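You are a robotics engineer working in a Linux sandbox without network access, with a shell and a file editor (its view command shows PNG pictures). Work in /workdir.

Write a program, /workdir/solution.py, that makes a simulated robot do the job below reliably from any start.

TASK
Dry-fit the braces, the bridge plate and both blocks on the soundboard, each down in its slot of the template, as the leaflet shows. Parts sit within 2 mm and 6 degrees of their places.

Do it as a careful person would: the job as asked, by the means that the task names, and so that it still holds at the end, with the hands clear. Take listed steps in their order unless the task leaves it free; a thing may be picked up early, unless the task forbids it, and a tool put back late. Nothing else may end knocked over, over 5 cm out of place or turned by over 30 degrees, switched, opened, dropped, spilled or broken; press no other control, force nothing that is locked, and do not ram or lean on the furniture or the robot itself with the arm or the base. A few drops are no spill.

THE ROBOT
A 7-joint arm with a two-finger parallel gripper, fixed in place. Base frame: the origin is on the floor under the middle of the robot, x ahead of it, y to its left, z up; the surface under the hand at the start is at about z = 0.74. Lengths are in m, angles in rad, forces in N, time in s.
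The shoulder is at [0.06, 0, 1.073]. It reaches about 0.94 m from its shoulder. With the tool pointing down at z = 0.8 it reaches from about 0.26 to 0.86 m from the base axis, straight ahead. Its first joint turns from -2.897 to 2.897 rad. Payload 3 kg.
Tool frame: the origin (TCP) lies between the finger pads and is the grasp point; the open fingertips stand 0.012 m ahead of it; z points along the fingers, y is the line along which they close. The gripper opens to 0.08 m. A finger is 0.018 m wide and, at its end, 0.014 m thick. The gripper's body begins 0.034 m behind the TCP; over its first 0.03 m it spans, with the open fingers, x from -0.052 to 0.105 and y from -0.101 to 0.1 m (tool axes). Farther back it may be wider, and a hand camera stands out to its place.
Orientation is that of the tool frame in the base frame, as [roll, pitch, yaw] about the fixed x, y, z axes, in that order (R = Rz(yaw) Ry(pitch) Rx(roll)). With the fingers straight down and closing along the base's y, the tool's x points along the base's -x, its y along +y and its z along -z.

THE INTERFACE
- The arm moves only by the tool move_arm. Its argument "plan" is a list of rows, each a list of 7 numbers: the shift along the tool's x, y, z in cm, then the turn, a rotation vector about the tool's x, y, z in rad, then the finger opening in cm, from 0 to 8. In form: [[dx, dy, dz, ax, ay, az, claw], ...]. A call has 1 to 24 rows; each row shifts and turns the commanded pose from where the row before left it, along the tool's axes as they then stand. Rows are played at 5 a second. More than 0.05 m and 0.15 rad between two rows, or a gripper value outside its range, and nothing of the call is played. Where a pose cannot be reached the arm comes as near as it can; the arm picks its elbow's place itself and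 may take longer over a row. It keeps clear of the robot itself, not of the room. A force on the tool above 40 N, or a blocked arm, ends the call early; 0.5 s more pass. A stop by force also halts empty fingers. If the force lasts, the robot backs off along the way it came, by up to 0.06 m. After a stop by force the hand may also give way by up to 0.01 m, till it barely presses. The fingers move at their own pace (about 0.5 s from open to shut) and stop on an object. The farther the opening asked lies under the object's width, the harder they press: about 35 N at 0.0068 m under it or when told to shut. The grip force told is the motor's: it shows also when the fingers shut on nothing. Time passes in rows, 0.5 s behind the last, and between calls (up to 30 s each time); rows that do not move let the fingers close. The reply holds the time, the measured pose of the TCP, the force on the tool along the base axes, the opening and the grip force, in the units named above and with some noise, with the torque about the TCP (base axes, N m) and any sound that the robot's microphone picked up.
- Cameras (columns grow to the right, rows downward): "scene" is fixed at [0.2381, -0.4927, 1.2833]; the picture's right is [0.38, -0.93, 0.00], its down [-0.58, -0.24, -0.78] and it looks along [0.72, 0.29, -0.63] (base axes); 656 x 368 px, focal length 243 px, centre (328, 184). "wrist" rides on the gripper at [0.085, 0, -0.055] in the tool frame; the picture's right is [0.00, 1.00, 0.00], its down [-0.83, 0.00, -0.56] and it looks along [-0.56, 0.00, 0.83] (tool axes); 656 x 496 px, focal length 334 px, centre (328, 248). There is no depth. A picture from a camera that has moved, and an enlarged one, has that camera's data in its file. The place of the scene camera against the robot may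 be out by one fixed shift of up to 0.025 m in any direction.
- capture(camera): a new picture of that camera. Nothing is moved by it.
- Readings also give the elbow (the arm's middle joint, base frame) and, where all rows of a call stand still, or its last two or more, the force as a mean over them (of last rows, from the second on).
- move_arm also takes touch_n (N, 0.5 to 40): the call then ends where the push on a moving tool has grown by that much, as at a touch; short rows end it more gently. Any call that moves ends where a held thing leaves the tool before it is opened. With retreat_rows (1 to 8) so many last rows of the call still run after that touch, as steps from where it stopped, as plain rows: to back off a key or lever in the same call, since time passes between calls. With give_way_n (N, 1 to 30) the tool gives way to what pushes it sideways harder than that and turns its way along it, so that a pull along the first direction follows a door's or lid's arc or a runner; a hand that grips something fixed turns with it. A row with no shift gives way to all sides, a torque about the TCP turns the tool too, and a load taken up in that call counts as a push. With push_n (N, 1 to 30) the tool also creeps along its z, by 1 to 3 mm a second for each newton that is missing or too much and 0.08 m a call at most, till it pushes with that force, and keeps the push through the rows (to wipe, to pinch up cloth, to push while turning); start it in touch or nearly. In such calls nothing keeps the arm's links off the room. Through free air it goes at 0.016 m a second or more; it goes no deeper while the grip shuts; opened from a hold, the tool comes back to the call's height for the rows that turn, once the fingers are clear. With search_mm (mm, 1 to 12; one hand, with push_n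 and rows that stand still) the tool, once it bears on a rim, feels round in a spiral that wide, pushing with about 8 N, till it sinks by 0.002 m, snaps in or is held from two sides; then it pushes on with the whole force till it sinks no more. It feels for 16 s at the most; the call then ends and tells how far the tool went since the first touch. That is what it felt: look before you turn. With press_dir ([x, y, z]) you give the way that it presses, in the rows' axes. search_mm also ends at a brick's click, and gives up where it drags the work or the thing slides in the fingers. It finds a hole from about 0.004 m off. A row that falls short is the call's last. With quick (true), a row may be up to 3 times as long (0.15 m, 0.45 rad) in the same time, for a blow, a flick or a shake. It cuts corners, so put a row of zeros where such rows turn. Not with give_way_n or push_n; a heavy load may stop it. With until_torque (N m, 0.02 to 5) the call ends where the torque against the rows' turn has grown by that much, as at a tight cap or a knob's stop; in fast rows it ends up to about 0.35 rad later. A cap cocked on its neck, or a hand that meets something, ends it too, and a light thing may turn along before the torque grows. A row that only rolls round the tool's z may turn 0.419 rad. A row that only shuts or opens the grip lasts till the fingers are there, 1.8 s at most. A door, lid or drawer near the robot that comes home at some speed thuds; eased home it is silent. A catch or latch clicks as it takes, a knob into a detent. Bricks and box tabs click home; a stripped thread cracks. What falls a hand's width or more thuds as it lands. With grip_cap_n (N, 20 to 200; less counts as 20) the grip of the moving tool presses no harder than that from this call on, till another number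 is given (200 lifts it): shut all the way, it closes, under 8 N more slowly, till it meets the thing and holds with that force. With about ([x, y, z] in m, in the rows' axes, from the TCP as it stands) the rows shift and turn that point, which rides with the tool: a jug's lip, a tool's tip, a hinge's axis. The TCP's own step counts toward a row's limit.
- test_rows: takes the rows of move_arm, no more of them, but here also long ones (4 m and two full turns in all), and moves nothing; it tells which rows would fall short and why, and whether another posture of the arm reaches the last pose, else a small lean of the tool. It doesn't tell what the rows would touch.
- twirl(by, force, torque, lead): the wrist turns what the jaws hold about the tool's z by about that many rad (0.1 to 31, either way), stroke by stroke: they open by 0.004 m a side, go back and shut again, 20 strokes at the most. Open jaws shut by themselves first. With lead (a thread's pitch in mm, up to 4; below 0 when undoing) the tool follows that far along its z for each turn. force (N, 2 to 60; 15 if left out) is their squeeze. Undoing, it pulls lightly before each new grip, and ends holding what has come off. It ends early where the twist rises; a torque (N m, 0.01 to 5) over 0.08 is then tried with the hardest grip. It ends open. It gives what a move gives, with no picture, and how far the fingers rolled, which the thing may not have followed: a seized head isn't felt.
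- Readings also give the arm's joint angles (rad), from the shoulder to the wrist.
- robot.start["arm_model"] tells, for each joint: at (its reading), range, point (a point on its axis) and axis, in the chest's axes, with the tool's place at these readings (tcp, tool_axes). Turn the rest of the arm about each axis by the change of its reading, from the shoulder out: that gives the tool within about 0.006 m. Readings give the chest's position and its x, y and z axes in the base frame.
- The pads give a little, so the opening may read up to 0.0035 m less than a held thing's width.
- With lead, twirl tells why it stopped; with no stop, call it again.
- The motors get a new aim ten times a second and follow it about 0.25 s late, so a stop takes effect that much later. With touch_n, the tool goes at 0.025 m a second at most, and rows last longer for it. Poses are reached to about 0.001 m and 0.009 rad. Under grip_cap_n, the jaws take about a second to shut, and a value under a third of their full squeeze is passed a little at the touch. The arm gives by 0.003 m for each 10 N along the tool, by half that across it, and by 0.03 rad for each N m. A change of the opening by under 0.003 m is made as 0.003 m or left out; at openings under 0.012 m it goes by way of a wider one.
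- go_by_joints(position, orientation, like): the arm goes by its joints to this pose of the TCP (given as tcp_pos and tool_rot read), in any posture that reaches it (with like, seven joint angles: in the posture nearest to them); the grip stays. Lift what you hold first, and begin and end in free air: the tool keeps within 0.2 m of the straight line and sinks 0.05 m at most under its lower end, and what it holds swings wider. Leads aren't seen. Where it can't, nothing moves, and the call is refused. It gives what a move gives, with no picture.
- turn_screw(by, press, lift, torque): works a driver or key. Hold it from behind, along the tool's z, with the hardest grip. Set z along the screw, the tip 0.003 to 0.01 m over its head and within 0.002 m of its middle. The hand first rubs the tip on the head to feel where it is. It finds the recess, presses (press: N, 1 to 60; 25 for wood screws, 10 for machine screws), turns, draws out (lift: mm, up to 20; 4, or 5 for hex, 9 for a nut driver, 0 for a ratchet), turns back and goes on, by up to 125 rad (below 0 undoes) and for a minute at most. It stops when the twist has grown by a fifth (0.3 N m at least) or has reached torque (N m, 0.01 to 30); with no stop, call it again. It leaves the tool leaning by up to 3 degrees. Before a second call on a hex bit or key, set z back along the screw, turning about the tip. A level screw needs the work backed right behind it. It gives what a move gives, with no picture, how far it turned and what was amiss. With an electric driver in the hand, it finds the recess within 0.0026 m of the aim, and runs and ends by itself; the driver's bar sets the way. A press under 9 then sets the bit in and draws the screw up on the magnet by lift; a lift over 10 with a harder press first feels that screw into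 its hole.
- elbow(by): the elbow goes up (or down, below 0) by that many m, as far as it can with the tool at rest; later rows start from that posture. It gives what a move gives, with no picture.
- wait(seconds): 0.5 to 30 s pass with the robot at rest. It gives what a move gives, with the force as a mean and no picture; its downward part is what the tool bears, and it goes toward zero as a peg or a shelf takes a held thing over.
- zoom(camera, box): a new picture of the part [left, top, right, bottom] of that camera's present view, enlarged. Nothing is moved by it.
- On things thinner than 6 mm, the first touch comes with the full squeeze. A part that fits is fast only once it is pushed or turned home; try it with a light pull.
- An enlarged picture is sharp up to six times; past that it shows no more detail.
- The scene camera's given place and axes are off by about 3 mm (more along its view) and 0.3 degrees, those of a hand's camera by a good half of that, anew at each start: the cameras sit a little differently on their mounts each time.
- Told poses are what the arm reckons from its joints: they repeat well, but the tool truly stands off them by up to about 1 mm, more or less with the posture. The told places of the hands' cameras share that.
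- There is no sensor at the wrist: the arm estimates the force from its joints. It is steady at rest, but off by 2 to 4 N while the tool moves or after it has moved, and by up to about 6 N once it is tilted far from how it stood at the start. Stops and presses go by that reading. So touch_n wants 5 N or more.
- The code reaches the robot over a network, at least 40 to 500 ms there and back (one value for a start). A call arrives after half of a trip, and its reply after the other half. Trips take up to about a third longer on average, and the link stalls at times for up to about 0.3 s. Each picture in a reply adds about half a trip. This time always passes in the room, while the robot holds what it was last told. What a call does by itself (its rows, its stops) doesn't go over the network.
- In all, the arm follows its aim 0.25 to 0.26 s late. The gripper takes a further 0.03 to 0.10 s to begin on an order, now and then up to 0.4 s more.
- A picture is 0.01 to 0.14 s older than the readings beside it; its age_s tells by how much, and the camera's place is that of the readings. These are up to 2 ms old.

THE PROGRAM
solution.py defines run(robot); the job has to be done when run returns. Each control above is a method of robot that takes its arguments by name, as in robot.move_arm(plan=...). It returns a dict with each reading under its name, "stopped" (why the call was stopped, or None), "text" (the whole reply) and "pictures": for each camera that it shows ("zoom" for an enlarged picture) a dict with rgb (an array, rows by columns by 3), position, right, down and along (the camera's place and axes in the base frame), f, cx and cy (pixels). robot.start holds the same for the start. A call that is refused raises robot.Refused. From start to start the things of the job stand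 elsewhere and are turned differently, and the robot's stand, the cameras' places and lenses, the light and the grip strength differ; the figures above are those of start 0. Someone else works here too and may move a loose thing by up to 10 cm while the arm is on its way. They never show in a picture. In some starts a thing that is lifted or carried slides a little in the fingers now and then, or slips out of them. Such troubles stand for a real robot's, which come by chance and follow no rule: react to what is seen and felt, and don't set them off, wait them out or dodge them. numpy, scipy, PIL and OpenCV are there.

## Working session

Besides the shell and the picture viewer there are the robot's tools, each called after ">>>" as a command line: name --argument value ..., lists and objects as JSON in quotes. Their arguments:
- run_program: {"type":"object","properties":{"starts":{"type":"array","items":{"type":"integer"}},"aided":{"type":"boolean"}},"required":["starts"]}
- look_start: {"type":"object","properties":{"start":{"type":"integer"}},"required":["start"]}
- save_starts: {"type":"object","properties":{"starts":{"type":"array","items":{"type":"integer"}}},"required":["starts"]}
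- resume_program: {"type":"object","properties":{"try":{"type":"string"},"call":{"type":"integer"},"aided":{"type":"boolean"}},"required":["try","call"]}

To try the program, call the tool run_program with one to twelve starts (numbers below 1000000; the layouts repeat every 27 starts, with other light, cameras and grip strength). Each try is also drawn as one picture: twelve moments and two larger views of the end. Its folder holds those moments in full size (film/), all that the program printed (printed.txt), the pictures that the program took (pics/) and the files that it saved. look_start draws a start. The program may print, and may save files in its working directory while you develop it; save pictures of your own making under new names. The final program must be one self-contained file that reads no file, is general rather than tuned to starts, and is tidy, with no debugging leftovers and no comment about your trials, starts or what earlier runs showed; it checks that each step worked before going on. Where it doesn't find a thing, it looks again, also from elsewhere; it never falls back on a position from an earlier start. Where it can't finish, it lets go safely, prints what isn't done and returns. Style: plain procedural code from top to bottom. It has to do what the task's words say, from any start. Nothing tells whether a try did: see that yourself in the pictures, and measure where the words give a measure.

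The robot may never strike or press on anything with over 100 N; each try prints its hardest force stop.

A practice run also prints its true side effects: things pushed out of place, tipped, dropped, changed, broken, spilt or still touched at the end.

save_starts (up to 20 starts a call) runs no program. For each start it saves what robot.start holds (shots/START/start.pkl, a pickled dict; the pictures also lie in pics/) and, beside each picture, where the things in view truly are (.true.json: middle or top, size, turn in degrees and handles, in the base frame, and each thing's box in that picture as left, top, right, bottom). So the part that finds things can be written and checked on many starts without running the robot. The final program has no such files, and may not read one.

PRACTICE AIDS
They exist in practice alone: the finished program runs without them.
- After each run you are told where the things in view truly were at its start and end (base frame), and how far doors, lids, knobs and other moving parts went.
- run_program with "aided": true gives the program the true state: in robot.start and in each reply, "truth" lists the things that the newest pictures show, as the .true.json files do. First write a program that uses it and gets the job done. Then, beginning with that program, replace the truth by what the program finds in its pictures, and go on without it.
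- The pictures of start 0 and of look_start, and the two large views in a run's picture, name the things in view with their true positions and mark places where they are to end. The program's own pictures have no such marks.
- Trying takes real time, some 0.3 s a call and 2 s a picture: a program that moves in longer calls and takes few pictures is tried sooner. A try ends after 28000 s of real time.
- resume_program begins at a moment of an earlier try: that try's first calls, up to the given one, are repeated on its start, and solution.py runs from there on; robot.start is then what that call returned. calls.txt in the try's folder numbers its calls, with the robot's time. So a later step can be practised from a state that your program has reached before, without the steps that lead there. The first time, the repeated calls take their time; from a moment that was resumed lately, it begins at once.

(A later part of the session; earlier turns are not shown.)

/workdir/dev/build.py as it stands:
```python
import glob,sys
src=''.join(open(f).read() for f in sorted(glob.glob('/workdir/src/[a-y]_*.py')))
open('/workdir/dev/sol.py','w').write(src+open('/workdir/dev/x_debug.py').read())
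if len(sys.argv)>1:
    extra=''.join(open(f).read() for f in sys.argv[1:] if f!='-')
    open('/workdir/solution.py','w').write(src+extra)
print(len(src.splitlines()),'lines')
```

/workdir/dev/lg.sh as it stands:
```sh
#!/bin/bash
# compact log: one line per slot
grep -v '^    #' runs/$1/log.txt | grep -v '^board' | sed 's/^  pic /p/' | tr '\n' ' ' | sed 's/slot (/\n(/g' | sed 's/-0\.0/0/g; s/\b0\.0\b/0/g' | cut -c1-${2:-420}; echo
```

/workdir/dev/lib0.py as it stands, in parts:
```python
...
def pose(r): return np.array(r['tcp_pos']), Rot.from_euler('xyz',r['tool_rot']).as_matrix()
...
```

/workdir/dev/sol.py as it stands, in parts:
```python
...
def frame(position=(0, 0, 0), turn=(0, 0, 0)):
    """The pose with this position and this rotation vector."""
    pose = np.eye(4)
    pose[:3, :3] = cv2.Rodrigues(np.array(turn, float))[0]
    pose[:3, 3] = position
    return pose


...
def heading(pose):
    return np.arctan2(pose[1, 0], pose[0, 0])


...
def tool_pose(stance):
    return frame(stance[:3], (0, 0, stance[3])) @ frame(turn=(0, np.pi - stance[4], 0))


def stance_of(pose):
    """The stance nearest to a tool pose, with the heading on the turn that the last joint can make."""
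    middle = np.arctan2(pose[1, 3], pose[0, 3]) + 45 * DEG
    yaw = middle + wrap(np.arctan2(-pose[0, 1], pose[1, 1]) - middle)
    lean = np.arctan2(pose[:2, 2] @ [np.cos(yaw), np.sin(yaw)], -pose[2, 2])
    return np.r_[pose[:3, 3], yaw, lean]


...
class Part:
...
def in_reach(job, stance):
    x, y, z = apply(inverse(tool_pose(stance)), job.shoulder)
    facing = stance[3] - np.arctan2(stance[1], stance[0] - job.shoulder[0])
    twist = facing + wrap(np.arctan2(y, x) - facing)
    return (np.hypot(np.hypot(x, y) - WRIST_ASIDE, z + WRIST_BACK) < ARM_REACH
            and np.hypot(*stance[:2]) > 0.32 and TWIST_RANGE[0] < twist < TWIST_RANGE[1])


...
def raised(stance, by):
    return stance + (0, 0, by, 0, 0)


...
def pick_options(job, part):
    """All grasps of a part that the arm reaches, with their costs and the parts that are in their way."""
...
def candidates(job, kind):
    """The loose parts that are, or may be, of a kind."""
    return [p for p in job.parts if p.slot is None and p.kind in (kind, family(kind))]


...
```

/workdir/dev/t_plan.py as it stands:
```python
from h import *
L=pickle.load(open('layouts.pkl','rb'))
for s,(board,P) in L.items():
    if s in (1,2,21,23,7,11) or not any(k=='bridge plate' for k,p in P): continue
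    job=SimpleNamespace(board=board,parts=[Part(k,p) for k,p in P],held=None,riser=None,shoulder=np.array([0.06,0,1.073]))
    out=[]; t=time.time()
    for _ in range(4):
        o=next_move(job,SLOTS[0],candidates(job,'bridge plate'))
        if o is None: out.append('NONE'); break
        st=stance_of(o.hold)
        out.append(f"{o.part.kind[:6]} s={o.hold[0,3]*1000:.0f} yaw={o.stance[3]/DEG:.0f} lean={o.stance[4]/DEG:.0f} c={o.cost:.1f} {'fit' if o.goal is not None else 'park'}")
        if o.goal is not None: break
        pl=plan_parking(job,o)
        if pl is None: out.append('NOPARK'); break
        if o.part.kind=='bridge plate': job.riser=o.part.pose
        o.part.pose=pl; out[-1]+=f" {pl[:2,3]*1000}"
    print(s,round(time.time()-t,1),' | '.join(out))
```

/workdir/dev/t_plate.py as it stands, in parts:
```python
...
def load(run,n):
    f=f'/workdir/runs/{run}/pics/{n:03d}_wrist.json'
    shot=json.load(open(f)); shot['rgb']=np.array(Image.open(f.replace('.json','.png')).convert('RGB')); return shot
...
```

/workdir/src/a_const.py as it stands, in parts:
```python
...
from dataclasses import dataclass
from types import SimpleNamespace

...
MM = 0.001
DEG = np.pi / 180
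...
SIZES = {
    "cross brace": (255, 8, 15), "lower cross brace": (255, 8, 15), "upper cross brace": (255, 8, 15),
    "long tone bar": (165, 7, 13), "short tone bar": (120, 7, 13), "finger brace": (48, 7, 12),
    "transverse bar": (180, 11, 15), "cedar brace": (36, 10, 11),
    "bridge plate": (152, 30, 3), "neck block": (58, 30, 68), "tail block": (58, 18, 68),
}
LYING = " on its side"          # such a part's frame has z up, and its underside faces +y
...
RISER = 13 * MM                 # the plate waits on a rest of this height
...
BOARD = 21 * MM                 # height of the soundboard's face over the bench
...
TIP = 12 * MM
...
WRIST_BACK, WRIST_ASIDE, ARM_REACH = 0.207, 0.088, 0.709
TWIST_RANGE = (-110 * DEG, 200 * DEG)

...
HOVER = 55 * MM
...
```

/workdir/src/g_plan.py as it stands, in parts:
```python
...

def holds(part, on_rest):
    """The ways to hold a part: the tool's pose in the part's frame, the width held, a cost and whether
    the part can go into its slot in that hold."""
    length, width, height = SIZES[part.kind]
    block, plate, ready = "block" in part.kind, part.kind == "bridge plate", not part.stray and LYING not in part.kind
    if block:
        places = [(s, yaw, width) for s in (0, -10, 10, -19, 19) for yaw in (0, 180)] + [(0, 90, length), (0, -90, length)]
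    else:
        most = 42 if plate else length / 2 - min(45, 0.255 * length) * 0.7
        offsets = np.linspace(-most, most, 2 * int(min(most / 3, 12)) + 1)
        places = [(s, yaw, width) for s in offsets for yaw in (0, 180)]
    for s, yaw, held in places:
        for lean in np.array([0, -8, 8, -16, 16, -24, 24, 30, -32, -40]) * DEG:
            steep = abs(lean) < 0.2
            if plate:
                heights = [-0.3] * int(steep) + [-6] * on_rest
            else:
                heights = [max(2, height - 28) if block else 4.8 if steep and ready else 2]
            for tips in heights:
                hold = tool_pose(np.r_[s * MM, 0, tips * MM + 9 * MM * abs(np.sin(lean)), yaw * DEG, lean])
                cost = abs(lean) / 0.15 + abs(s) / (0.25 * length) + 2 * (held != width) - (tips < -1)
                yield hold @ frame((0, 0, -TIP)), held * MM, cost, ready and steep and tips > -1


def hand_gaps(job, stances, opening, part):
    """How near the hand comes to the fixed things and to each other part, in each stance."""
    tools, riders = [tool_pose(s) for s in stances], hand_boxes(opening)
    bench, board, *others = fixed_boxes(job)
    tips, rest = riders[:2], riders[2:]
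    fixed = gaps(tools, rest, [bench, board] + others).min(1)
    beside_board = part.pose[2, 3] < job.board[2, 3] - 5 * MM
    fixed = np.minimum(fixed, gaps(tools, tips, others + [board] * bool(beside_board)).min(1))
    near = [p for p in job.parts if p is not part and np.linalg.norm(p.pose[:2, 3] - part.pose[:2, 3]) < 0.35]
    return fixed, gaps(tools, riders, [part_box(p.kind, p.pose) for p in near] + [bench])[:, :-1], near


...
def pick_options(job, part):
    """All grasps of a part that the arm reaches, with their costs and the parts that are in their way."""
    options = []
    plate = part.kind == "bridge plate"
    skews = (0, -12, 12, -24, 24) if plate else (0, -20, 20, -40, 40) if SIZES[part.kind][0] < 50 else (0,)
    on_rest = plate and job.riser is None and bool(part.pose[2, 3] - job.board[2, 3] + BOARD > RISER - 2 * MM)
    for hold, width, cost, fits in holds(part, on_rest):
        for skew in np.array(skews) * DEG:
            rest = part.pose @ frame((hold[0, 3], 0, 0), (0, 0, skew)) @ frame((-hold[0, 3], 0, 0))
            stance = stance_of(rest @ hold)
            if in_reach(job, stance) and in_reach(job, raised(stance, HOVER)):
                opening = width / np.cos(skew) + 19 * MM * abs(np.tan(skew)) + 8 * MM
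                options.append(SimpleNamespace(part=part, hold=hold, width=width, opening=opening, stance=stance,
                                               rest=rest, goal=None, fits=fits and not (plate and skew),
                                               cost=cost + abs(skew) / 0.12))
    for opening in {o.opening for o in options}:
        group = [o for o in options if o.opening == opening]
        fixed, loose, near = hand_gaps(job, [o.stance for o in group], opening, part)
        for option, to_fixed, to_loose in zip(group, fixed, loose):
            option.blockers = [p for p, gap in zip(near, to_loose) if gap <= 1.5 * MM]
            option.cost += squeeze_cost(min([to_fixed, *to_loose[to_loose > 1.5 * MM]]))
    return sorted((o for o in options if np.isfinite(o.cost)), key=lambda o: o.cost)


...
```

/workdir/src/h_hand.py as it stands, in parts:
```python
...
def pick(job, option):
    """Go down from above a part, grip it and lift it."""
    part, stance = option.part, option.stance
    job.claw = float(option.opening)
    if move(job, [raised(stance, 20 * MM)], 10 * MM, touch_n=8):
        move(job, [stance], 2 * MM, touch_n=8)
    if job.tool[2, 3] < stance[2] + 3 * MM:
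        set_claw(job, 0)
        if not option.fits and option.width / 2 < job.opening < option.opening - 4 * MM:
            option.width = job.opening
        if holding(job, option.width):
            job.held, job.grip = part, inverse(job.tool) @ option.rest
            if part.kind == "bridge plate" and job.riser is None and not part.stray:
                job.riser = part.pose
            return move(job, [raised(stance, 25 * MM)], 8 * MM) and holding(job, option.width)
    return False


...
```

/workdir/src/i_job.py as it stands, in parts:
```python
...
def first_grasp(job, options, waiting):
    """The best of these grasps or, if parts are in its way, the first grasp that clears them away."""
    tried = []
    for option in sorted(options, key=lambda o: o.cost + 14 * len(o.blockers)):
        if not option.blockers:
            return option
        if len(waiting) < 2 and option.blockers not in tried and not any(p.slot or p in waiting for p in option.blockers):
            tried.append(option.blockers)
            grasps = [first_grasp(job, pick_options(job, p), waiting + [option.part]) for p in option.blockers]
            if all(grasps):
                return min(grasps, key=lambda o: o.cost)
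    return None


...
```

```bash
cd /workdir/dev && python3 - <<'E'
from h import *
L=pickle.load(open('layouts.pkl','rb'))
board,P=L[20]
job=SimpleNamespace(board=board,parts=[Part(k,p) for k,p in P],held=None,riser=None,shoulder=np.array([0.06,0,1.073]))
for p in job.parts: print(p.kind,p.pose[:3,3]*1000,heading(p.pose)/DEG)
pl=candidates(job,'bridge plate')[0]
o=pick_options(job,pl); print(len(o))
for q in o[:10]: print(q.hold[0,3]*1000,q.stance[3:]/DEG,q.cost,[b.kind for b in q.blockers])
for b in {b for q in o for b in q.blockers}:
    oo=pick_options(job,b); print(b.kind,len(oo),[(q.cost,[c.kind for c in q.blockers]) for q in oo[:5]])
E
```

```text
lower cross brace [603. 204. 740.] 4.0
upper cross brace [659. 247. 740.] 4.0
transverse bar [642. 302. 740.] 1.0
long tone bar [601. 336. 740.] 5.0
short tone bar [650. 418. 740.] -3.0
finger brace [ 460. -265.  740.] 19.0
finger brace [ 617. -350.  740.] 29.999999999999996
finger brace [ 481. -351.  740.] 34.00000000000001
finger brace [ 708. -339.  740.] -4.0
finger brace [ 551. -378.  740.] -21.0
finger brace [ 611. -429.  740.] -5.0
cedar brace [ 502. -454.  740.] 14.0
cedar brace [ 754. -505.  740.] 0.0
cedar brace [ 440. -422.  740.] 20.0
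cedar brace [ 570. -471.  740.] 10.0
neck block [ 793. -347.  740.] 10.0
bridge plate [ 811.8 -464.   753. ] 3.2581874121576613
tail block [ 758.  -417.9  740. ] -4.301396841047335
36
-41.0 [ 3.3 30. ] 3.4117111355676064 ['cedar brace', 'neck block', 'tail block']
-43.380839716909605 [-8.7 24. ] 4.551013949922099 ['cedar brace', 'neck block', 'tail block']
-48.0 [ 3.3 30. ] 4.627793122276229 ['cedar brace', 'tail block']
-46.880839716909605 [-8.7 24. ] 4.643119213079995 ['cedar brace', 'neck block', 'tail block']
-30.5 [-8.7 30. ] 4.880724598088252 ['cedar brace', 'neck block', 'tail block']
-34.0 [-8.7 30. ] 4.972829861246147 ['cedar brace', 'neck block', 'tail block']
-37.5 [-8.7 30. ] 5.064935124404041 ['cedar brace', 'neck block', 'tail block']
-41.0 [-8.7 30. ] 5.157040387561937 ['cedar brace', 'neck block', 'tail block']
-36.380839716909605 [-20.7  24. ] 6.112132675600639 ['cedar brace', 'neck block', 'tail block']
-36.3808397169096 [159.3 -24. ] 6.112132675600639 ['cedar brace', 'neck block', 'tail block']
neck block 18 [(np.float64(0.9308422677303091), []), (np.float64(1.6204974401441024), []), (np.float64(1.8616845354606182), []), (np.float64(2.241187095316516), []), (np.float64(2.551339707874411), [])]
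cedar brace 40 [(np.float64(6.529797573687117), ['bridge plate', 'tail block']), (np.float64(6.624427871470737), ['bridge plate', 'tail block']), (np.float64(6.987408889848144), ['bridge plate', 'tail block']), (np.float64(8.61029097650536), ['bridge plate', 'tail block']), (np.float64(8.788391398902329), ['bridge plate', 'tail block'])]
tail block 25 [(np.float64(0.9308422677303091), []), (np.float64(1.6204974401441024), []), (np.float64(1.8616845354606182), []), (np.float64(2.241187095316516), []), (np.float64(2.551339707874411), [])]
```

```bash
cd /workdir && python3 - <<'E'
def sub(f,a,b,n=1):
    s=open(f).read(); assert a in s,(f,a); open(f,'w').write(s.replace(a,b,n))
def cut(f,start,end,new):
    s=open(f).read(); i=s.index(start); j=s.index(end,i) if end else len(s); open(f,'w').write(s[:i]+new+s[j:])
G='src/g_plan.py'
cut(G,'def holds','def hand_gaps','''def grasps(part, on_rest):
    """The ways to grip a part. In each, hold is the tool's pose in the frame of the part once it is squeezed
    (which turns it by skew), and fits tells whether it can go into its slot like that."""
    length, width, height = SIZES[part.kind]
    block, plate, ready = "block" in part.kind, part.kind == "bridge plate", not part.stray and LYING not in part.kind
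    most = 42 if plate else 19 if block else length / 2 - 0.7 * min(45, 0.255 * length)
    offsets = np.linspace(-most, most, 5 if block else 2 * int(min(most / 3, 12)) + 1)
    places = [(s, yaw, width) for s in offsets for yaw in (0, 180)] + [(0, yaw, length) for yaw in (90, -90) if length < 70]
    skews = np.array((0, -12, 12, -24, 24) if plate else (0, -20, 20, -40, 40) if length < 50 else (0,)) * DEG
    for (s, yaw, held), lean, skew in product(places, LEANS, skews):
        steep, endways, slope = abs(lean) < 0.2, held != width, 9 * abs(np.sin(lean))
        if plate:
            heights = [tips for tips in [-0.3] * int(steep) + [-3, -6] * on_rest if not skew or tips + 2 * slope < 1.5]
        elif block:
            heights = [max(2, height - 28)]
        else:
            heights = [] if endways and skew else [1.5 if endways else 4.8 if steep and ready else 2]
        for tips in heights:
            hold = tool_pose(np.r_[s * MM, 0, (tips + slope) * MM, yaw * DEG, lean]) @ frame((0, 0, -TIP))
            squeezed = part.pose @ frame((hold[0, 3], 0, 0), (0, 0, skew)) @ frame((-hold[0, 3], 0, 0))
            yield SimpleNamespace(
                part=part, hold=hold, squeezed=squeezed, stance=stance_of(squeezed @ hold), width=held * MM, goal=None,
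                opening=(held / np.cos(skew) + 19 * abs(np.tan(skew)) + 8) * MM,
                fits=ready and steep and (block or not endways) and not (plate and (skew or tips < -1)),
                cost=abs(lean) / 0.15 + abs(skew) / 0.12 + abs(s) / (0.25 * length) + 2 * endways + min(tips, 0) / 6)


''')
cut(G,'''    options = []
    plate = part.kind''','''    for opening in {o.opening''','''    on_rest = job.riser is None and bool(part.pose[2, 3] - job.board[2, 3] + BOARD > RISER - 2 * MM) and not part.stray
    options = [o for o in grasps(part, on_rest) if in_reach(job, o.stance) and in_reach(job, raised(o.stance, HOVER))]
''')
sub('src/h_hand.py','option.rest','option.squeezed')
sub('src/a_const.py','from types import','from itertools import product\nfrom types import')
sub('src/a_const.py','TWIST_RANGE =','LEANS = np.array([0, -8, 8, -16, 16, -24, 24, 30, -32, -40]) * DEG\nTWIST_RANGE =')
sub('src/i_job.py','''            grasps = [first_grasp(job, pick_options(job, p), waiting + [option.part]) for p in option.blockers]
            if all(grasps):
                return min(grasps, key=lambda o: o.cost)''','''            clearing = [first_grasp(job, pick_options(job, p), waiting + [option.part]) for p in option.blockers]
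            if all(clearing):
                return min(clearing, key=lambda o: o.cost)''')
E
python3 dev/build.py dev/x_debug.py; cd dev && python3 t_plan.py 2>&1 | cut -c1-220
```

```text
1194 lines
0 2.5 bridge s=-46 yaw=-166 lean=-40 c=34.7 park [ 395.4 -485. ] | bridge s=-0 yaw=90 lean=0 c=0.5 fit
4 5.1 tail b s=-0 yaw=-26 lean=-0 c=0.0 park [394.3 277.1] | bridge s=-12 yaw=-15 lean=24 c=33.7 park [ 397.4 -482.9] | bridge s=-0 yaw=90 lean=0 c=0.5 fit
5 3.9 tail b s=-0 yaw=2 lean=0 c=0.0 park [396.2 353.4] | bridge s=-44 yaw=-1 lean=8 c=2.0 fit
6 2.7 bridge s=-48 yaw=4 lean=30 c=36.5 park [394.6 -86.2] | bridge s=-0 yaw=90 lean=0 c=0.5 fit
8 2.4 bridge s=-40 yaw=23 lean=24 c=34.5 park [ 457.5 -485.9] | bridge s=-0 yaw=-0 lean=0 c=-0.0 fit
9 4.2 neck b s=-10 yaw=-16 lean=0 c=0.7 park [545.9 395.2] | bridge s=-44 yaw=-5 lean=8 c=2.0 fit
13 5.1 tail b s=-22 yaw=13 lean=16 c=3.2 park [393.3 271.4] | bridge s=-47 yaw=-14 lean=24 c=36.4 park [ 516.4 -528.1] | bridge s=-0 yaw=0 lean=0 c=-0.0 fit
14 3.4 bridge s=-40 yaw=-1 lean=24 c=32.7 park [ 454.3 -525.5] | bridge s=-0 yaw=-0 lean=0 c=-0.0 fit
16 1.7 bridge s=-44 yaw=-8 lean=8 c=2.0 fit
19 1.9 bridge s=-40 yaw=-13 lean=8 c=2.0 fit
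20 2.7 NONE
25 5.1 neck b s=-0 yaw=5 lean=0 c=0.0 park [395.7 317.3] | bridge s=-33 yaw=-10 lean=8 c=1.8 fit
26 3.2 bridge s=-43 yaw=-8 lean=24 c=36.3 park [ 396.2 -486.1] | bridge s=-0 yaw=90 lean=0 c=0.5 fit
```

```bash
cd /workdir && python3 - <<'E'
def sub(f,a,b,n=1):
    s=open(f).read(); assert a in s,(f,a); open(f,'w').write(s.replace(a,b,n))
G='src/g_plan.py'
sub(G,'for (s, yaw, held), lean, skew in product(places, LEANS, skews):','for (s, yaw, held), lean, skew, spare in product(places, LEANS, skews, (8, 4.5) if on_rest else (8,)):')
sub(G,'abs(np.tan(skew)) + 8) * MM','abs(np.tan(skew)) + spare) * MM')
sub(G,'cost=abs(lean) / 0.15 + abs(skew) / 0.12 + abs(s) / (0.25 * length) + 2 * endways + min(tips, 0) / 6)','''cost=abs(lean) / 0.15 + abs(skew) / 0.12 + abs(s) / (0.25 * length) + 2 * endways + min(tips, 0) / 6 + 8 - spare)''')
E
python3 dev/build.py dev/x_debug.py; cd dev && python3 t_plan.py 2>&1 | cut -c1-260 | grep -E '^(0|13|20|26) '
```

```text
1194 lines
0 4.7 bridge s=-46 yaw=-166 lean=-40 c=34.7 park [ 395.4 -485. ] | bridge s=-0 yaw=90 lean=0 c=0.5 fit
13 7.2 tail b s=-22 yaw=13 lean=16 c=3.2 park [393.3 271.4] | bridge s=-47 yaw=-14 lean=24 c=36.4 park [ 516.4 -528.1] | bridge s=-0 yaw=0 lean=0 c=-0.0 fit
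20 7.1 tail b s=-2 yaw=-4 lean=8 c=0.9 park [ 395.8 -126.3] | bridge s=-44 yaw=3 lean=30 c=42.0 park [ 515.6 -526.4] | bridge s=-0 yaw=-0 lean=0 c=-0.0 fit
26 4.0 bridge s=-43 yaw=-8 lean=24 c=36.3 park [ 396.2 -486.1] | bridge s=-0 yaw=90 lean=0 c=0.5 fit
```

>>> run_program --starts '[0,1,4,9,13,20]' --aided true

```text
start 0: the program ran to its end; ended at 903 s after 447 calls; force stops 0; side effects: none; picture: runs/022_start0/film.png
truly, at the start (base frame, m): lower cross brace middle [0.686, 0.226, 0.748], turned -2.0 degrees; upper cross brace middle [0.714, 0.257, 0.747], turned 0.0 degrees; transverse bar middle [0.781, 0.196, 0.747], turned 1.0 degrees; long tone bar middle [0.578, 0.323, 0.746], turned 7.0 degrees; short tone bar middle [0.559, 0.387, 0.746], turned -23.0 degrees; finger brace middle [0.581, -0.326, 0.746], turned -5.0 degrees; finger brace middle [0.721, -0.358, 0.746], turned -16.0 degrees; finger brace middle [0.498, -0.336, 0.746], turned -3.0 degrees; finger brace middle [0.624, -0.375, 0.746], turned 30.0 degrees; finger brace middle [0.624, -0.481, 0.746], turned -17.0 degrees; finger brace middle [0.62, -0.442, 0.746], turned -11.0 degrees; cedar brace middle [0.501, -0.427, 0.745], turned -21.0 degrees; cedar brace middle [0.535, -0.465, 0.745], turned -22.0 degrees; cedar brace middle [0.52, -0.509, 0.745], turned 7.0 degrees; cedar brace middle [0.675, -0.554, 0.745], turned 10.0 degrees; neck block middle [0.823, -0.347, 0.774], turned -93.0 degrees
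truly, at the end (base frame, m): lower cross brace middle [0.635, -0.055, 0.768], turned -45.0 degrees; upper cross brace middle [0.695, -0.055, 0.768], turned -135.0 degrees; transverse bar middle [0.665, -0.207, 0.768], turned 0.0 degrees; long tone bar middle [0.67, 0.041, 0.767], turned 13.0 degrees; short tone bar middle [0.641, 0.069, 0.767], turned 13.0 degrees; finger brace middle [0.557, -0.023, 0.767], turned 45.0 degrees; finger brace middle [0.613, -0.08, 0.767], turned 45.0 degrees; finger brace middle [0.586, -0.052, 0.767], turned 45.0 degrees; finger brace middle [0.716, -0.079, 0.767], turned -46.0 degrees; finger brace middle [0.772, -0.023, 0.767], turned -45.0 degrees; finger brace middle [0.745, -0.051, 0.767], turned -45.0 degrees; cedar brace middle [0.722, -0.238, 0.766], turned 1.0 degrees; cedar brace middle [0.613, -0.176, 0.766], turned -90.0 degrees; cedar brace middle [0.717, -0.176, 0.766], turned 90.0 degrees; cedar brace middle [0.608, -0.238, 0.766], turned 0.0 degrees; neck block middle [0.665, -0.257, 0.795], turned -90.0 degrees

start 1: the program ran to its end; ended at 1295 s after 533 calls; force stops 0; side effects: none; picture: runs/022_start1/film.png
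truly, at the start (base frame, m): lower cross brace middle [0.714, 0.295, 0.748], turned 4.0 degrees; upper cross brace middle [0.743, 0.351, 0.747], turned 0.0 degrees; transverse bar middle [0.656, 0.399, 0.747], turned 0.0 degrees; long tone bar middle [0.678, 0.431, 0.746], turned 2.0 degrees; short tone bar middle [0.771, 0.495, 0.746], turned 32.0 degrees; finger brace middle [0.461, -0.182, 0.746], turned -29.0 degrees; finger brace middle [0.531, -0.242, 0.746], turned 20.0 degrees; finger brace middle [0.457, -0.241, 0.746], turned 0.0 degrees; finger brace middle [0.664, -0.251, 0.746], turned 17.0 degrees; finger brace middle [0.476, -0.331, 0.746], turned -19.0 degrees; finger brace middle [0.57, -0.283, 0.746], turned -20.0 degrees; cedar brace middle [0.57, -0.358, 0.745], turned 2.0 degrees; cedar brace middle [0.657, -0.362, 0.745], turned -1.0 degrees; cedar brace middle [0.515, -0.402, 0.745], turned 34.0 degrees; cedar brace middle [0.715, -0.304, 0.745], turned -16.0 degrees; neck block middle [0.753, -0.245, 0.774], turned -95.0 degrees
truly, at the end (base frame, m): lower cross brace middle [0.635, 0.045, 0.768], turned -45.0 degrees; upper cross brace middle [0.695, 0.045, 0.768], turned -135.0 degrees; transverse bar middle [0.665, -0.107, 0.768], turned 0.0 degrees; long tone bar middle [0.67, 0.142, 0.768], turned 13.0 degrees; short tone bar middle [0.643, 0.17, 0.769], turned 13.0 degrees; finger brace middle [0.717, 0.021, 0.767], turned -45.0 degrees; finger brace middle [0.773, 0.077, 0.767], turned -45.0 degrees; finger brace middle [0.745, 0.049, 0.767], turned -45.0 degrees; finger brace middle [0.585, 0.049, 0.767], turned 45.0 degrees; finger brace middle [0.614, 0.021, 0.767], turned 46.0 degrees; finger brace middle [0.557, 0.077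, 0.767], turned 45.0 degrees; cedar brace middle [0.722, -0.138, 0.766], turned 0.0 degrees; cedar brace middle [0.613, -0.075, 0.766], turned -90.0 degrees; cedar brace middle [0.717, -0.075, 0.766], turned 90.0 degrees; cedar brace middle [0.608, -0.138, 0.766], turned 0.0 degrees; neck block middle [0.666, -0.157, 0.796], turned -90.0 degrees

start 4: the program ran to its end; ended at 2218 s after 1452 calls; force stops 0; side effects: none; picture: runs/022_start4/film.png
truly, at the start (base frame, m): lower cross brace middle [0.682, 0.192, 0.748], turned 4.0 degrees; upper cross brace middle [0.674, 0.253, 0.747], turned 2.0 degrees; transverse bar middle [0.71, 0.305, 0.747], turned 1.0 degrees; long tone bar middle [0.68, 0.341, 0.746], turned -5.0 degrees; short tone bar middle [0.626, 0.413, 0.746], turned 6.0 degrees; finger brace middle [0.563, -0.344, 0.746], turned 27.0 degrees; finger brace middle [0.689, -0.351, 0.746], turned -8.0 degrees; finger brace middle [0.516, -0.388, 0.746], turned 11.0 degrees; finger brace middle [0.633, -0.396, 0.746], turned 2.0 degrees; finger brace middle [0.489, -0.317, 0.746], turned -17.0 degrees; finger brace middle [0.644, -0.43, 0.746], turned -2.0 degrees; cedar brace middle [0.479, -0.481, 0.745], turned -17.0 degrees; cedar brace middle [0.726, -0.447, 0.745], turned 6.0 degrees; cedar brace middle [0.603, -0.474, 0.745], turned 26.0 degrees; cedar brace middle [0.755, -0.545, 0.745], turned -25.0 degrees; neck block middle [0.822, -0.367, 0.774], turned -119.0 degrees
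truly, at the end (base frame, m): lower cross brace middle [0.635, -0.055, 0.768], turned -45.0 degrees; upper cross brace middle [0.695, -0.055, 0.768], turned -135.0 degrees; transverse bar middle [0.665, -0.207, 0.768], turned 0.0 degrees; long tone bar middle [0.67, 0.042, 0.767], turned 13.0 degrees; short tone bar middle [0.641, 0.069, 0.767], turned 13.0 degrees; finger brace middle [0.586, -0.051, 0.767], turned 45.0 degrees; finger brace middle [0.716, -0.079, 0.767], turned -45.0 degrees; finger brace middle [0.744, -0.051, 0.767], turned -45.0 degrees; finger brace middle [0.614, -0.08, 0.767], turned 45.0 degrees; finger brace middle [0.557, -0.023, 0.767], turned 45.0 degrees; finger brace middle [0.773, -0.023, 0.767], turned -45.0 degrees; cedar brace middle [0.479, -0.481, 0.745], turned -17.0 degrees; cedar brace middle [0.726, -0.447, 0.745], turned 6.0 degrees; cedar brace middle [0.603, -0.474, 0.745], turned 26.0 degrees; cedar brace middle [0.755, -0.545, 0.745], turned -25.0 degrees; neck block middle [0.822, -0.367, 0.774], turned -119.0 degrees

start 9: the program ran to its end; ended at 2112 s after 1224 calls; force stops 0; side effects: none; picture: runs/022_start9/film.png
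truly, at the start (base frame, m): lower cross brace middle [0.577, 0.233, 0.748], turned -3.0 degrees; upper cross brace middle [0.689, 0.181, 0.747], turned 0.0 degrees; transverse bar middle [0.713, 0.267, 0.747], turned 1.0 degrees; long tone bar middle [0.788, 0.342, 0.746], turned -2.0 degrees; finger brace middle [0.443, -0.239, 0.746], turned 36.0 degrees; finger brace middle [0.619, -0.343, 0.746], turned -28.0 degrees; finger brace middle [0.58, -0.4, 0.746], turned 3.0 degrees; finger brace middle [0.7, -0.379, 0.746], turned 23.0 degrees; finger brace middle [0.521, -0.447, 0.746], turned 3.0 degrees; finger brace middle [0.624, -0.431, 0.746], turned -5.0 degrees; cedar brace middle [0.443, -0.387, 0.745], turned -22.0 degrees; cedar brace middle [0.628, -0.461, 0.745], turned 12.0 degrees; cedar brace middle [0.498, -0.486, 0.745], turned -3.0 degrees; cedar brace middle [0.704, -0.552, 0.745], turned 33.0 degrees; neck block middle [0.777, -0.344, 0.774], turned -106.0 degrees; tail block middle [0.78, -0.408, 0.774], turned -88.0 degrees
truly, at the end (base frame, m): lower cross brace middle [0.635, -0.055, 0.768], turned -45.0 degrees; upper cross brace middle [0.689, 0.181, 0.747], turned 0.0 degrees; transverse bar middle [0.665, -0.207, 0.768], turned 0.0 degrees; long tone bar middle [0.67, 0.041, 0.767], turned 13.0 degrees; short tone bar middle [0.641, 0.069, 0.767], turned 13.0 degrees; finger brace middle [0.585, -0.052, 0.768], turned 45.0 degrees; finger brace middle [0.557, -0.023, 0.767], turned 45.0 degrees; finger brace middle [0.614, -0.08, 0.767], turned -135.0 degrees; finger brace middle [0.716, -0.08, 0.767], turned -45.0 degrees; finger brace middle [0.773, -0.023, 0.767], turned -45.0 degrees; finger brace middle [0.744, -0.051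, 0.767], turned 135.0 degrees; cedar brace middle [0.717, -0.176, 0.766], turned -90.0 degrees; cedar brace middle [0.628, -0.461, 0.745], turned 12.0 degrees; neck block middle [0.777, -0.344, 0.774], turned -106.0 degrees; tail block middle [0.78, -0.408, 0.774], turned -88.0 degrees; bridge plate middle [0.665, -0.008, 0.762], turned -90.0 degrees

start 13: the program ran to its end; ended at 728 s after 325 calls; force stops 0; side effects: none; picture: runs/022_start13/film.png
truly, at the start (base frame, m): lower cross brace middle [0.787, 0.198, 0.748], turned 3.0 degrees; upper cross brace middle [0.69, 0.25, 0.747], turned 2.0 degrees; transverse bar middle [0.734, 0.294, 0.747], turned -4.0 degrees; long tone bar middle [0.637, 0.336, 0.746], turned 3.0 degrees; short tone bar middle [0.73, 0.383, 0.746], turned 17.0 degrees; finger brace middle [0.479, -0.326, 0.746], turned 31.0 degrees; finger brace middle [0.571, -0.437, 0.746], turned -16.0 degrees; cedar brace middle [0.496, -0.425, 0.745], turned -26.0 degrees; cedar brace middle [0.443, -0.454, 0.745], turned -3.0 degrees; neck block middle [0.77, -0.347, 0.774], turned -114.0 degrees; tail block middle [0.791, -0.415, 0.774], turned -77.0 degrees; bridge plate middle [0.802, -0.479, 0.755], turned -80.0 degrees
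truly, at the end (base frame, m): lower cross brace middle [0.868, 0.194, 0.748], turned 4.0 degrees; upper cross brace middle [0.695, -0.054, 0.768], turned -135.0 degrees; transverse bar middle [0.665, -0.207, 0.768], turned 0.0 degrees; long tone bar middle [0.67, 0.041, 0.767], turned 13.0 degrees; short tone bar middle [0.641, 0.069, 0.767], turned 13.0 degrees; finger brace middle [0.557, -0.023, 0.767], turned 45.0 degrees; finger brace middle [0.586, -0.051, 0.767], turned 45.0 degrees; finger brace middle [0.716, -0.079, 0.767], turned -45.0 degrees; finger brace middle [0.613, -0.08, 0.767], turned 45.0 degrees; finger brace middle [0.773, -0.023, 0.767], turned -45.0 degrees; finger brace middle [0.744, -0.051, 0.767], turned -45.0 degrees; cedar brace middle [0.722, -0.237, 0.766], turned 0.0 degrees; cedar brace middle [0.717, -0.177, 0.767], turned -90.0 degrees; cedar brace middle [0.613, -0.175, 0.766], turned -90.0 degrees; cedar brace middle [0.608, -0.237, 0.766], turned -180.0 degrees; neck block middle [0.665, -0.257, 0.795], turned -90.0 degrees

start 20: the program did not end by itself; ended at 44863 s after 40974 calls; force stops 0; side effects: none; picture: runs/022_start20/film.png
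truly, at the start (base frame, m): lower cross brace middle [0.603, 0.204, 0.748], turned 4.0 degrees; upper cross brace middle [0.659, 0.247, 0.747], turned 4.0 degrees; transverse bar middle [0.642, 0.302, 0.747], turned 1.0 degrees; long tone bar middle [0.601, 0.336, 0.746], turned 5.0 degrees; short tone bar middle [0.65, 0.418, 0.746], turned -3.0 degrees; finger brace middle [0.46, -0.265, 0.746], turned 19.0 degrees; finger brace middle [0.617, -0.35, 0.746], turned 30.0 degrees; finger brace middle [0.481, -0.351, 0.746], turned 34.0 degrees; finger brace middle [0.708, -0.339, 0.746], turned -4.0 degrees; finger brace middle [0.551, -0.378, 0.746], turned -21.0 degrees; finger brace middle [0.611, -0.429, 0.746], turned -5.0 degrees; cedar brace middle [0.502, -0.454, 0.745], turned 14.0 degrees; cedar brace middle [0.754, -0.505, 0.745], turned 0.0 degrees; cedar brace middle [0.44, -0.422, 0.745], turned 20.0 degrees; cedar brace middle [0.57, -0.471, 0.745], turned 10.0 degrees; neck block middle [0.793, -0.347, 0.774], turned -80.0 degrees
truly, at the end (base frame, m): lower cross brace middle [0.603, 0.204, 0.748], turned 4.0 degrees; upper cross brace middle [0.659, 0.247, 0.747], turned 4.0 degrees; finger brace middle [0.46, -0.265, 0.746], turned 19.0 degrees; finger brace middle [0.617, -0.35, 0.746], turned 30.0 degrees; finger brace middle [0.481, -0.351, 0.746], turned 34.0 degrees; finger brace middle [0.708, -0.339, 0.746], turned -4.0 degrees; finger brace middle [0.551, -0.378, 0.746], turned -21.0 degrees; finger brace middle [0.611, -0.429, 0.746], turned -5.0 degrees; cedar brace middle [0.502, -0.454, 0.745], turned 14.0 degrees; cedar brace middle [0.754, -0.505, 0.745], turned 0.0 degrees; cedar brace middle [0.44, -0.422, 0.745],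 turned 20.0 degrees; cedar brace middle [0.57, -0.471, 0.745], turned 10.0 degrees; neck block middle [0.793, -0.347, 0.774], turned -80.0 degrees; tail block middle [0.394, -0.125, 0.774], turned 0.0 degrees
```

```bash
cd /workdir; df -h /workdir | tail -1; du -sh runs/022*; for s in 0 1 4 9 13 20; do echo == $s; grep -c . runs/022_start$s/log.txt; grep -E "FAILED|CRASH|TROUBLE|STOP<|no plan|not found|not confirmed|cpu" runs/022_start$s/log.txt | cut -c1-80 | sort | uniq -c | sort -rn | head -8; done
```

```text
/dev/vda        252G  3.6G   78G   5% /
44M	runs/022_start0
48M	runs/022_start1
33M	runs/022_start13
1.4G	runs/022_start20
92M	runs/022_start4
64M	runs/022_start9
== 0
817
      1 cpu 153 s
      1 FAILED
== 1
908
      1 cpu 151 s
      1 TROUBLE 0.00
      1 STOP<5: the held thing left the tool; the commande>
== 4
2066
      5 FAILED
      3 TROUBLE 0.00
      1 cpu 300 s
      1 TROUBLE 5.90
      1 STOP<7: the held thing left the tool; the commande>
      1 STOP<18: the held thing left the tool; the command>
      1 STOP<10: the held thing left the tool; the command>
== 9
1783
      6 FAILED
      1 no plan
      1 cpu 245 s
== 13
610
      1 not confirmed
      1 no plan
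      1 cpu 89 s
      1 FAILED
== 20
42478
     94 not found
     15 FAILED
      2 no plan
      2 STOP<2: the arm was blocked (forearm on something >
      1 TROUBLE 29.00
      1 STOP<8: the arm was blocked; the commanded pose is>
      1 STOP<5: the arm was blocked (forearm on something >
      1 STOP<14: the arm was blocked (forearm on something>
```

```bash
cd /workdir && for s in 0 1 4 9 13 20; do echo $s $(stat -c %y runs/022_start$s/pics/000_wrist.png | cut -c12-19) $(stat -c %y runs/022_start$s/log.txt | cut -c12-19) $(ls runs/022_start$s/pics/*_wrist.png | wc -l); done; grep -v '^board' runs/022_start20/log.txt | sed -n 1,140p | cut -c1-190 | grep -n -B14 -A12 -m1 "blocked"
```

```text
0 00:00:00 15:03:14 106
1 00:00:00 15:07:48 108
4 00:00:00 15:16:06 175
9 00:00:00 15:12:59 168
13 00:00:00 15:00:31 68
20 00:00:00 22:38:26 2875
25-    #23 t=61.4 move 4  -> [ 751.6 -415.1  818.5] op=17.6 g=44 F=[-0. -1. -1.]  
26-    #24 t=66.5 move 16  -> [ 394.3 -127.6  807.8] op=17.4 g=44 F=[-2. -1.  1.]  
27-    #25 t=70.4 move 24 {'touch_n': 8} -> [ 395.1 -128.2  793.4] op=17.4 g=44 F=[ 1. -2.  1.] STOP stopped in row 16: the force on the tool changed by as much as was asked; t 
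28-    #26 t=71.2 move 1  -> [ 394.6 -126.5  794.2] op=17.4 g=44 F=[ 1. -3.  1.]  
29-    #27 t=72.5 move 1  -> [ 394.6 -126.6  794.1] op=24.4 g=0 F=[ 2. -3.  1.]  
30-    #28 t=74.1 move 5  -> [ 394.7 -127.5  838.7] op=24.4 g=0 F=[-1. -2. -1.]  
31-plan bridge plate [-44.5 0.0 8.9 | 0.0 150.0 0.0] 35.89 False
32-    #29 t=80.8 move 18  -> [ 764.2 -463.7  817.1] op=38.4 g=0 F=[ 2. -2.  2.]  
33-  pic 6
34-    #31 t=85.8 move 4 {'touch_n': 8} -> [ 760.9 -462.9  781.3] op=38.4 g=0 F=[ 4. -1.  1.]  
35-    #32 t=88.4 move 10 {'touch_n': 8} -> [ 761.2 -463.2  761.9] op=38.4 g=0 F=[ 0. -2.  1.]  
36-    #33 t=89.4 move 1  -> [ 761.1 -463.2  761.9] op=29.0 g=44 F=[ 0. -1.  1.]  
37-    #34 t=90.8 move 4  -> [ 760.9 -462.7  786.6] op=29.0 g=44 F=[ 2. -0.  0.]  
38-    #35 t=97.7 move 24  -> [484.3 211.1 836.7] op=29.0 g=44 F=[ 2. -4.  1.]  
39:    #36 t=99.9 move 9  -> [409.2 393.6 830.2] op=29.0 g=44 F=[-1. -5.  0.] STOP stopped in row 8: the arm was blocked; the commanded pose is now the measur 
40-STOP<8: the arm was blocked; the commanded pose is>
41-TROUBLE 29.00
42-    #37 t=102.2 move 5  -> [409.2 395.6 830.3] op=29.0 g=44 F=[2. 0. 1.] STOP stopped in row 5: the arm was blocked (forearm on something outside); the c 
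43-STOP<5: the arm was blocked (forearm on something >
44-    #38 t=105.5 move 24 {'touch_n': 8} -> [410.  393.5 820.4] op=29.0 g=44 F=[ 2. -0.  2.] STOP stopped in row 14: the arm was blocked (forearm on something outside); the  
45-STOP<14: the arm was blocked (forearm on something>
46-    #39 t=106.8 move 1  -> [409.4 392.7 820.5] op=29.0 g=44 F=[ 1. -1.  1.]  
47-    #40 t=108.1 move 1  -> [408.6 392.8 820.4] op=35.0 g=0 F=[ 1. -1.  0.]  
48-    #41 t=109.1 move 5  -> [407.4 392.4 820.7] op=35.0 g=0 F=[-1. -3. -0.] STOP stopped in row 2: the arm was blocked (forearm on something outside); the c 
49-STOP<2: the arm was blocked (forearm on something >
50-    #42 t=110.4 move 17  -> [407.3 392.  822. ] op=80.0 g=0 F=[ 2. -1.  1.] STOP stopped in row 2: the arm was blocked (forearm on something outside); the c 
51-STOP<2: the arm was blocked (forearm on something >
```

```bash
cd /workdir && dev/lg.sh 022_start0 330 | head -20; dev/lg.sh 022_start13 500 | head -4
```

```text
p0 p1 p2 
('bridge plate', 0, 77, 0) p3 p4 plan bridge plate [-46.2 0 9.0 | 169.1 0 61.6] 34.67 False p5 p6 p7 p8   stray bridge plate 0 [102.7 -416.2 -21.0 | 0 0 13.9] 1.00 0.87   stray bridge plate 0 [98.7 -413.0 -13.3 | 0.1 -2.8 15.3] 1.00 1.00   stray bridge plate 0.01 [97.5 -410.2 -8.0 | 0 0 13.9] 1.00 1.00   stray bridge plate 0.01 
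('lower cross brace', -30.05, 30.05, -45) p25 plan lower cross brace [-48.0 0 16.8 | 0 180.0 0] 5.37 True p26 p27 held [-0.1 -0.3 0 | 0 0 0.1] 0.67 1.00 [1 0] down [-0.4 0.1 0.3 | 0 0.1 0.2] 07 p28 seated [-0.4 0 0.1 | 0 0 0.1] 0.50 0.95 1.00 
('upper cross brace', 30.05, 30.05, -135) plan upper cross brace [0 0 16.8 | 0 180.0 0] 12.00 False p29 plan upper cross brace [64.0 0 16.8 | -180.0 0 0] 1.79 True p30 p31 held [1.2 -0.9 0 | 0 0 0.1] 0.62 1.00 [0 1] down [-0.1 0.4 0.6 | 0 0 -0.3] 05 p32 seated [0.5 0 0.1 | 0 0 -0.2] 0.63 0.89 1.00 
('long tone bar', 5, 126, 13) plan long tone bar [-4.4 0 16.8 | 0 180.0 0] 0.15 True p33 p34 held [0.4 0.3 0 | 0 0 0.3] 0.76 0.96 [1 1] down [-0.2 0.3 1.9 | 0.2 0 0] 0.74 p35 seated [-0.5 0.2 0.1 | 0 0 0] 0.59 0.96 1.00 
('short tone bar', -24, 154, 13) plan short tone bar [0 0 16.8 | 0 180.0 0] 0.21 True p36 p37 held [-0.3 -0.7 0 | 0 0 0.1] 0.64 1.00 [1 1] down [0.1 0.1 0.6 | -0.3 0 0.1] -0.36 p38 seated [-0.1 0.3 0.1 | 0 0 0.1] 0.42 0.95 1.00 
('finger brace', 107.83, 61.87, -45) plan finger brace [0 0 16.8 | -180.0 0 0] 0.16 True p39 p40 held [-1.1 0.8 0 | 0 0 0.1] 0.41 1.00 [1 1] down [-1.1 0.1 -0.2 | 0.4 0.1 0] -0.43 p41 seated [0.1 0.1 0 | 0 0 0] 0.17 0.84 1.00 
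('finger brace', 79.55, 33.59, -45) plan finger brace [0 0 16.8 | -180.0 0 0] 0.20 True p42 p43 held [0.3 1.2 0 | 0 0 0.1] 0.42 1.00 [1 1] down [-0.7 0.1 0.4 | -0.2 -0.1 -0.2] -0.53 p44 seated [-0.1 -0.2 0 | 0 0 0.1] 0.29 0.84 1.00 
('finger brace', 51.27, 5.3, -45) plan finger brace [0 0 16.8 | 0 180.0 0] 0.44 True p45 p46 held [0.1 -1.9 0 | 0 0 0.1] 0.43 1.00 [1 1] down [0.5 -0.6 0.2 | -0.4 -0.3 -0.2] -0.45 p47 seated [-0.4 -0.1 0 | 0 0 -0.6] 0.54 0.82 1.00 
('finger brace', -51.27, 5.3, 45) plan finger brace [17.1 0 17.9 | -179.6 0 12.6] 2.57 True p48 p49 held [-1.4 -1.2 0 | 0 0 0] 0.21 1.00 [1 1] down [-1.1 0 -0.2 | 0 0.2 0.1] -0.91 p50 seated [2.8 0.2 0 | 0 0 0] 2.76 0.76 0.98 p51 p52   stray finger brace 0 [-50.8 5.2 3.0 | 0 0 45.1] 1.00 1.00   stray finger brace 0 [-50.8 5.1 3.
('finger brace', -79.55, 33.59, 45) plan finger brace [0 0 16.8 | -180.0 0 0] 0.42 True p58 p59 held [0.2 -0.6 0 | 0 0 -0.1] 0.42 1.00 [0 1] down [-0.5 -0.3 -0.5 | -0.2 0 0.1] -0.72 p60 seated [3.3 0 0 | 0 0 -0.2] 3.34 0.79 1.00 p61 p62   stray finger brace 0 [-79.4 33.6 3.0 | 0 0 45.0] 1.00 1.00   stray finger brace 0 [-79.4 33
('finger brace', -107.83, 61.87, 45) plan finger brace [0 0 13.5 | -127.3 127.3 0] 14.00 False p68 plan finger brace [0 0 16.8 | -180.0 0 0] 0.26 True p69 p70 held [0.3 -0.4 0 | 0 0 0] 0.39 1.00 [0 1] down [-0.4 -0.4 2.7 | 0.1 0 0.2] 1.45 p71 seated [3.0 -0.1 0 | 0 0 -0.5] 3.07 0.80 1.00 p72 p73   stray finger brace 0 [-107.3 61
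('transverse bar', 0, -122, 0) plan transverse bar [-9.8 0 16.8 | 0 180.0 0] 2.82 True p79 p80 held [0.3 -0.1 0 | 0 0 0.1] 0.79 1.00 [1 1] down [0.3 -0.3 1.0 | -0.5 0.2 0] 0.03 p81 seated [0.2 -0.1 0.1 | 0 0 0.2] 0.44 0.94 1.00 
('cedar brace', 52, -91, 90) plan cedar brace [0 0 16.8 | 0 180.0 0] 0.48 True p82 p83 held [1.2 0 0 | 0 0 0] 0.38 1.00 [1 0] down [1.0 -0.3 0.3 | -0.6 -0.3 0] 0.04 p84 seated [-0.5 -0.1 0 | 0 0 0.1] 0.56 0.81 1.00 
('cedar brace', -52, -91, 90) plan cedar brace [0 0 16.8 | -180.0 0 0] 0.40 True p85 p86 held [-1.0 1.3 0 | 0 0 0.3] 0.37 1.00 [0 1] down [0.3 1.0 2.3 | -0.1 0.4 -0.4] 0.76 p87 seated [-0.2 -0.1 0 | 0 0 0] 0.25 0.83 1.00 
('cedar brace', 57, -153, 0) plan cedar brace [0 0 16.8 | -180.0 0 0] 2.62 True p88 p89 held [0 0.1 0 | 0 0 0] 0.44 1.00 [1 1] down [-0.8 -0.1 -1.2 | 0.2 0.2 0.1] -1.34 p90 seated [0.5 -0.1 0 | 0 0 0.6] 0.66 0.83 1.00 
('cedar brace', -57, -153, 0) plan cedar brace [-4.9 0 16.6 | 0 156.0 0] 14.79 False p91 plan cedar brace [0 0 16.8 | 0 180.0 0] 2.50 True p92 p93 held [-0.5 -0.7 0 | 0 0 0.1] 0.45 1.00 [1 1] down [-0.1 0 0.1 | 0.2 0 0.3] -0.66 p94 seated [-0.3 0.3 0 | 0 0 0.2] 0.48 0.83 1.00 
('neck block', 0, -172, 0) plan neck block [3.3 0 54.0 | -178.2 0 25.1] 13.86 False p95 plan neck block [0 0 52.0 | -180.0 0 0] 0.00 True p96 p97 held [-0.7 0.9 0 | 0 0 0] 0.64 1.00 [1 1] down [-0.4 0.1 -0.8 | 0.2 0 -0.1] -0.84 p98 seated [0.6 -0.3 -0.5 | 0 0 0.1] 0.87 0.80 1.00 
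('tail block', 0, 207, 0) plan tail block [1.7 0 53.1 | -179.6 0 12.6] 1.08 True p99 p100 held [-0.4 0.2 0 | 0 0 0.2] 0.82 1.00 [1 1] down [-1.4 -0.1 -0.7 | -0.1 0 0.1] -0.83 p101 seated [-0.4 0.1 -0.6 | 0 0 0] 0.68 0.91 1.00 
('end',) p102 cedar brace seated [-0.2 0.8 0 | 0 0 0.7] 1.09 0.61 1.00 cedar brace seated [-0.1 0.2 0 | 0 0 0.3] 0.32 0.50 1.00 cedar brace seated [0 0.1 0 | 0 0 -0.1] 0.13 0.49 1.00 tail block seated [-0.2 0.4 -0.1 | 0 0 0.1] 0.49 0.71 1.00 cedar brace seated [0.6 -0.6 0 | 0 0 1.0] 1.14 0.47 1.00 neck block seated [1.0 -1.4 -0.
p0 p1 p2 
('bridge plate', 0, 77, 0) p3 p4 plan tail block [-22.3 0 54.0 | 0 164.0 0] 3.17 False p5 plan bridge plate [-46.9 0 8.6 | 0 156.0 0] 36.39 False p6 plan bridge plate [0 0 11.7 | 0 180.0 0] 05 True p7 p8 held [0.3 0.9 0 | 0 0 0] 0.85 1.00 [1 1] down [0 -0.5 3.7 | 0 0 -0.1] 2.76 p9 seated [0 0 -0.1 | 0 0 -0.2] 0.28 0.71 1.00 
('lower cross brace', -30.05, 30.05, -45) p10 plan lower cross brace [-94.3 0 17.9 | 0 -172.0 0] 7.92 True p11 not confirmed p12 p13   stray cross brace 0 [203.9 278.5 -21.0 | 0 0 4.1] 0.88 1.00   stray cross brace 0 [203.4 278.5 -17.4 | 0 1.2 4.1] 0.86 1.00 found cross brace [203.9 278.5 -21.0 | 0 0 4.1] False p14 no plan FAILED 
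('upper cross brace', 30.05, 30.05, -135) plan upper cross brace [48.0 0 16.8 | -180.0 0 0] 1.55 True p15 p16 held [-0.8 0.8 0 | 0 0 0.1] 0.70 1.00 [0 1] down [-0.2 -0.1 0.3 | -0.3 -0.2 0] -0.29 p17 seated [0.3 -0.1 0.1 | 0 0 0.1] 0.36 0.96 1.00 
```

```bash
cd /workdir && ls runs/022_start20/film | head -14; grep -n "^#\?3[4-9]\b" runs/022_start20/calls.txt | cut -c1-200 | head; sed -n 34,40p runs/022_start20/calls.txt | cut -c1-300; python3 - <<'E'
from PIL import Image
import numpy as np,glob
fs=sorted(glob.glob('/workdir/runs/022_start20/film/*.png'))
ims=[np.array(Image.open(f).convert('RGB')) for f in (fs[1],fs[-1])]
print(ims[0].shape)
Image.fromarray(np.hstack(ims)).save('/workdir/pics/m.png')
E
sed -n 60,75p runs/022_start20/log.txt | cut -c1-170; tail -5 runs/022_start20/log.txt | cut -c1-200
```

```text
00_0s.png
01_675s.png
02_2335s.png
03_4332s.png
04_8031s.png
05_10930s.png
06_16480s.png
07_22423s.png
08_28981s.png
09_33804s.png
10_39430s.png
11_44863s.png
34:34 90.8 s move_arm
35:35 97.7 s move_arm
36:36 99.9 s move_arm
37:37 102.2 s move_arm
38:38 105.5 s move_arm
39:39 106.8 s move_arm
34 90.8 s move_arm
35 97.7 s move_arm
36 99.9 s move_arm
37 102.2 s move_arm
38 105.5 s move_arm
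39 106.8 s move_arm
40 108.1 s move_arm
(400, 640, 3)
    #51 t=120.6 move 10  -> [405.2 382.4 929.1] op=80.0 g=0 F=[ 0. -2. -0.]  
    #52 t=122.2 move 24  -> [405.8 381.5 933.4] op=80.0 g=0 F=[ 0. -1.  1.]  
    #53 t=123.1 move 24  -> [404.9 380.7 936.2] op=80.0 g=0 F=[ 1. -1. -1.]  
    #54 t=123.9 move 17  -> [404.8 380.1 939.2] op=80.0 g=0 F=[ 3. -2.  1.]  
  pic 7
    #56 t=126.8 move 15  -> [407.9 378.9 936.5] op=80.0 g=0 F=[ 0. -2.  1.]  
    #57 t=127.8 move 13  -> [407.9 378.2 934.7] op=80.0 g=0 F=[ 0. -2.  2.]  
    #58 t=129.8 move 15  -> [410.2 377.2 933.3] op=80.0 g=0 F=[-1. -1.  1.]  
    #59 t=130.9 move 13  -> [411.  376.9 932.2] op=80.0 g=0 F=[ 0. -2.  1.]  
    #60 t=131.9 move 13  -> [411.  376.7 931.3] op=80.0 g=0 F=[-0. -2.  2.]  
    #61 t=132.9 move 10  -> [411.5 375.5 930.8] op=80.0 g=0 F=[-1. -2.  2.]  
    #62 t=135.2 move 18  -> [414.9 376.6 929.1] op=80.0 g=0 F=[-0.  0. -0.]  
    #63 t=136.2 move 15  -> [415.  376.3 928.2] op=80.0 g=0 F=[-1. -0.  0.]  
    #64 t=137.2 move 12  -> [415.8 375.8 928.2] op=80.0 g=0 F=[-1.  0.  0.]  
    #65 t=138.3 move 12  -> [415.8 375.1 926.6] op=80.0 g=0 F=[-0. -1.  1.]  
    #66 t=140.4 move 24  -> [416.6 375.  925.4] op=80.0 g=0 F=[-2. -1.  1.]  
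    #40970 t=44859.2 move 24  -> [ 519.7 -285.  1093.3] op=80.0 g=0 F=[-4. -0.  1.]  
    #40971 t=44860.2 move 24  -> [ 521.5 -276.  1094.9] op=80.0 g=0 F=[-2.  0. -0.]  
    #40972 t=44861.2 move 24  -> [ 524.9 -267.9 1096.9] op=80.0 g=0 F=[-4. -0. -2.]  
    #40973 t=44862.2 move 21  -> [ 525.2 -262.1 1097.5] op=80.0 g=0 F=[-4.  1.  0.]  
    #40974 t=44863.3 move 21  -> [ 525.5 -259.9 1097.6] op=80.0 g=0 F=[-4. -0. -2.]  
```

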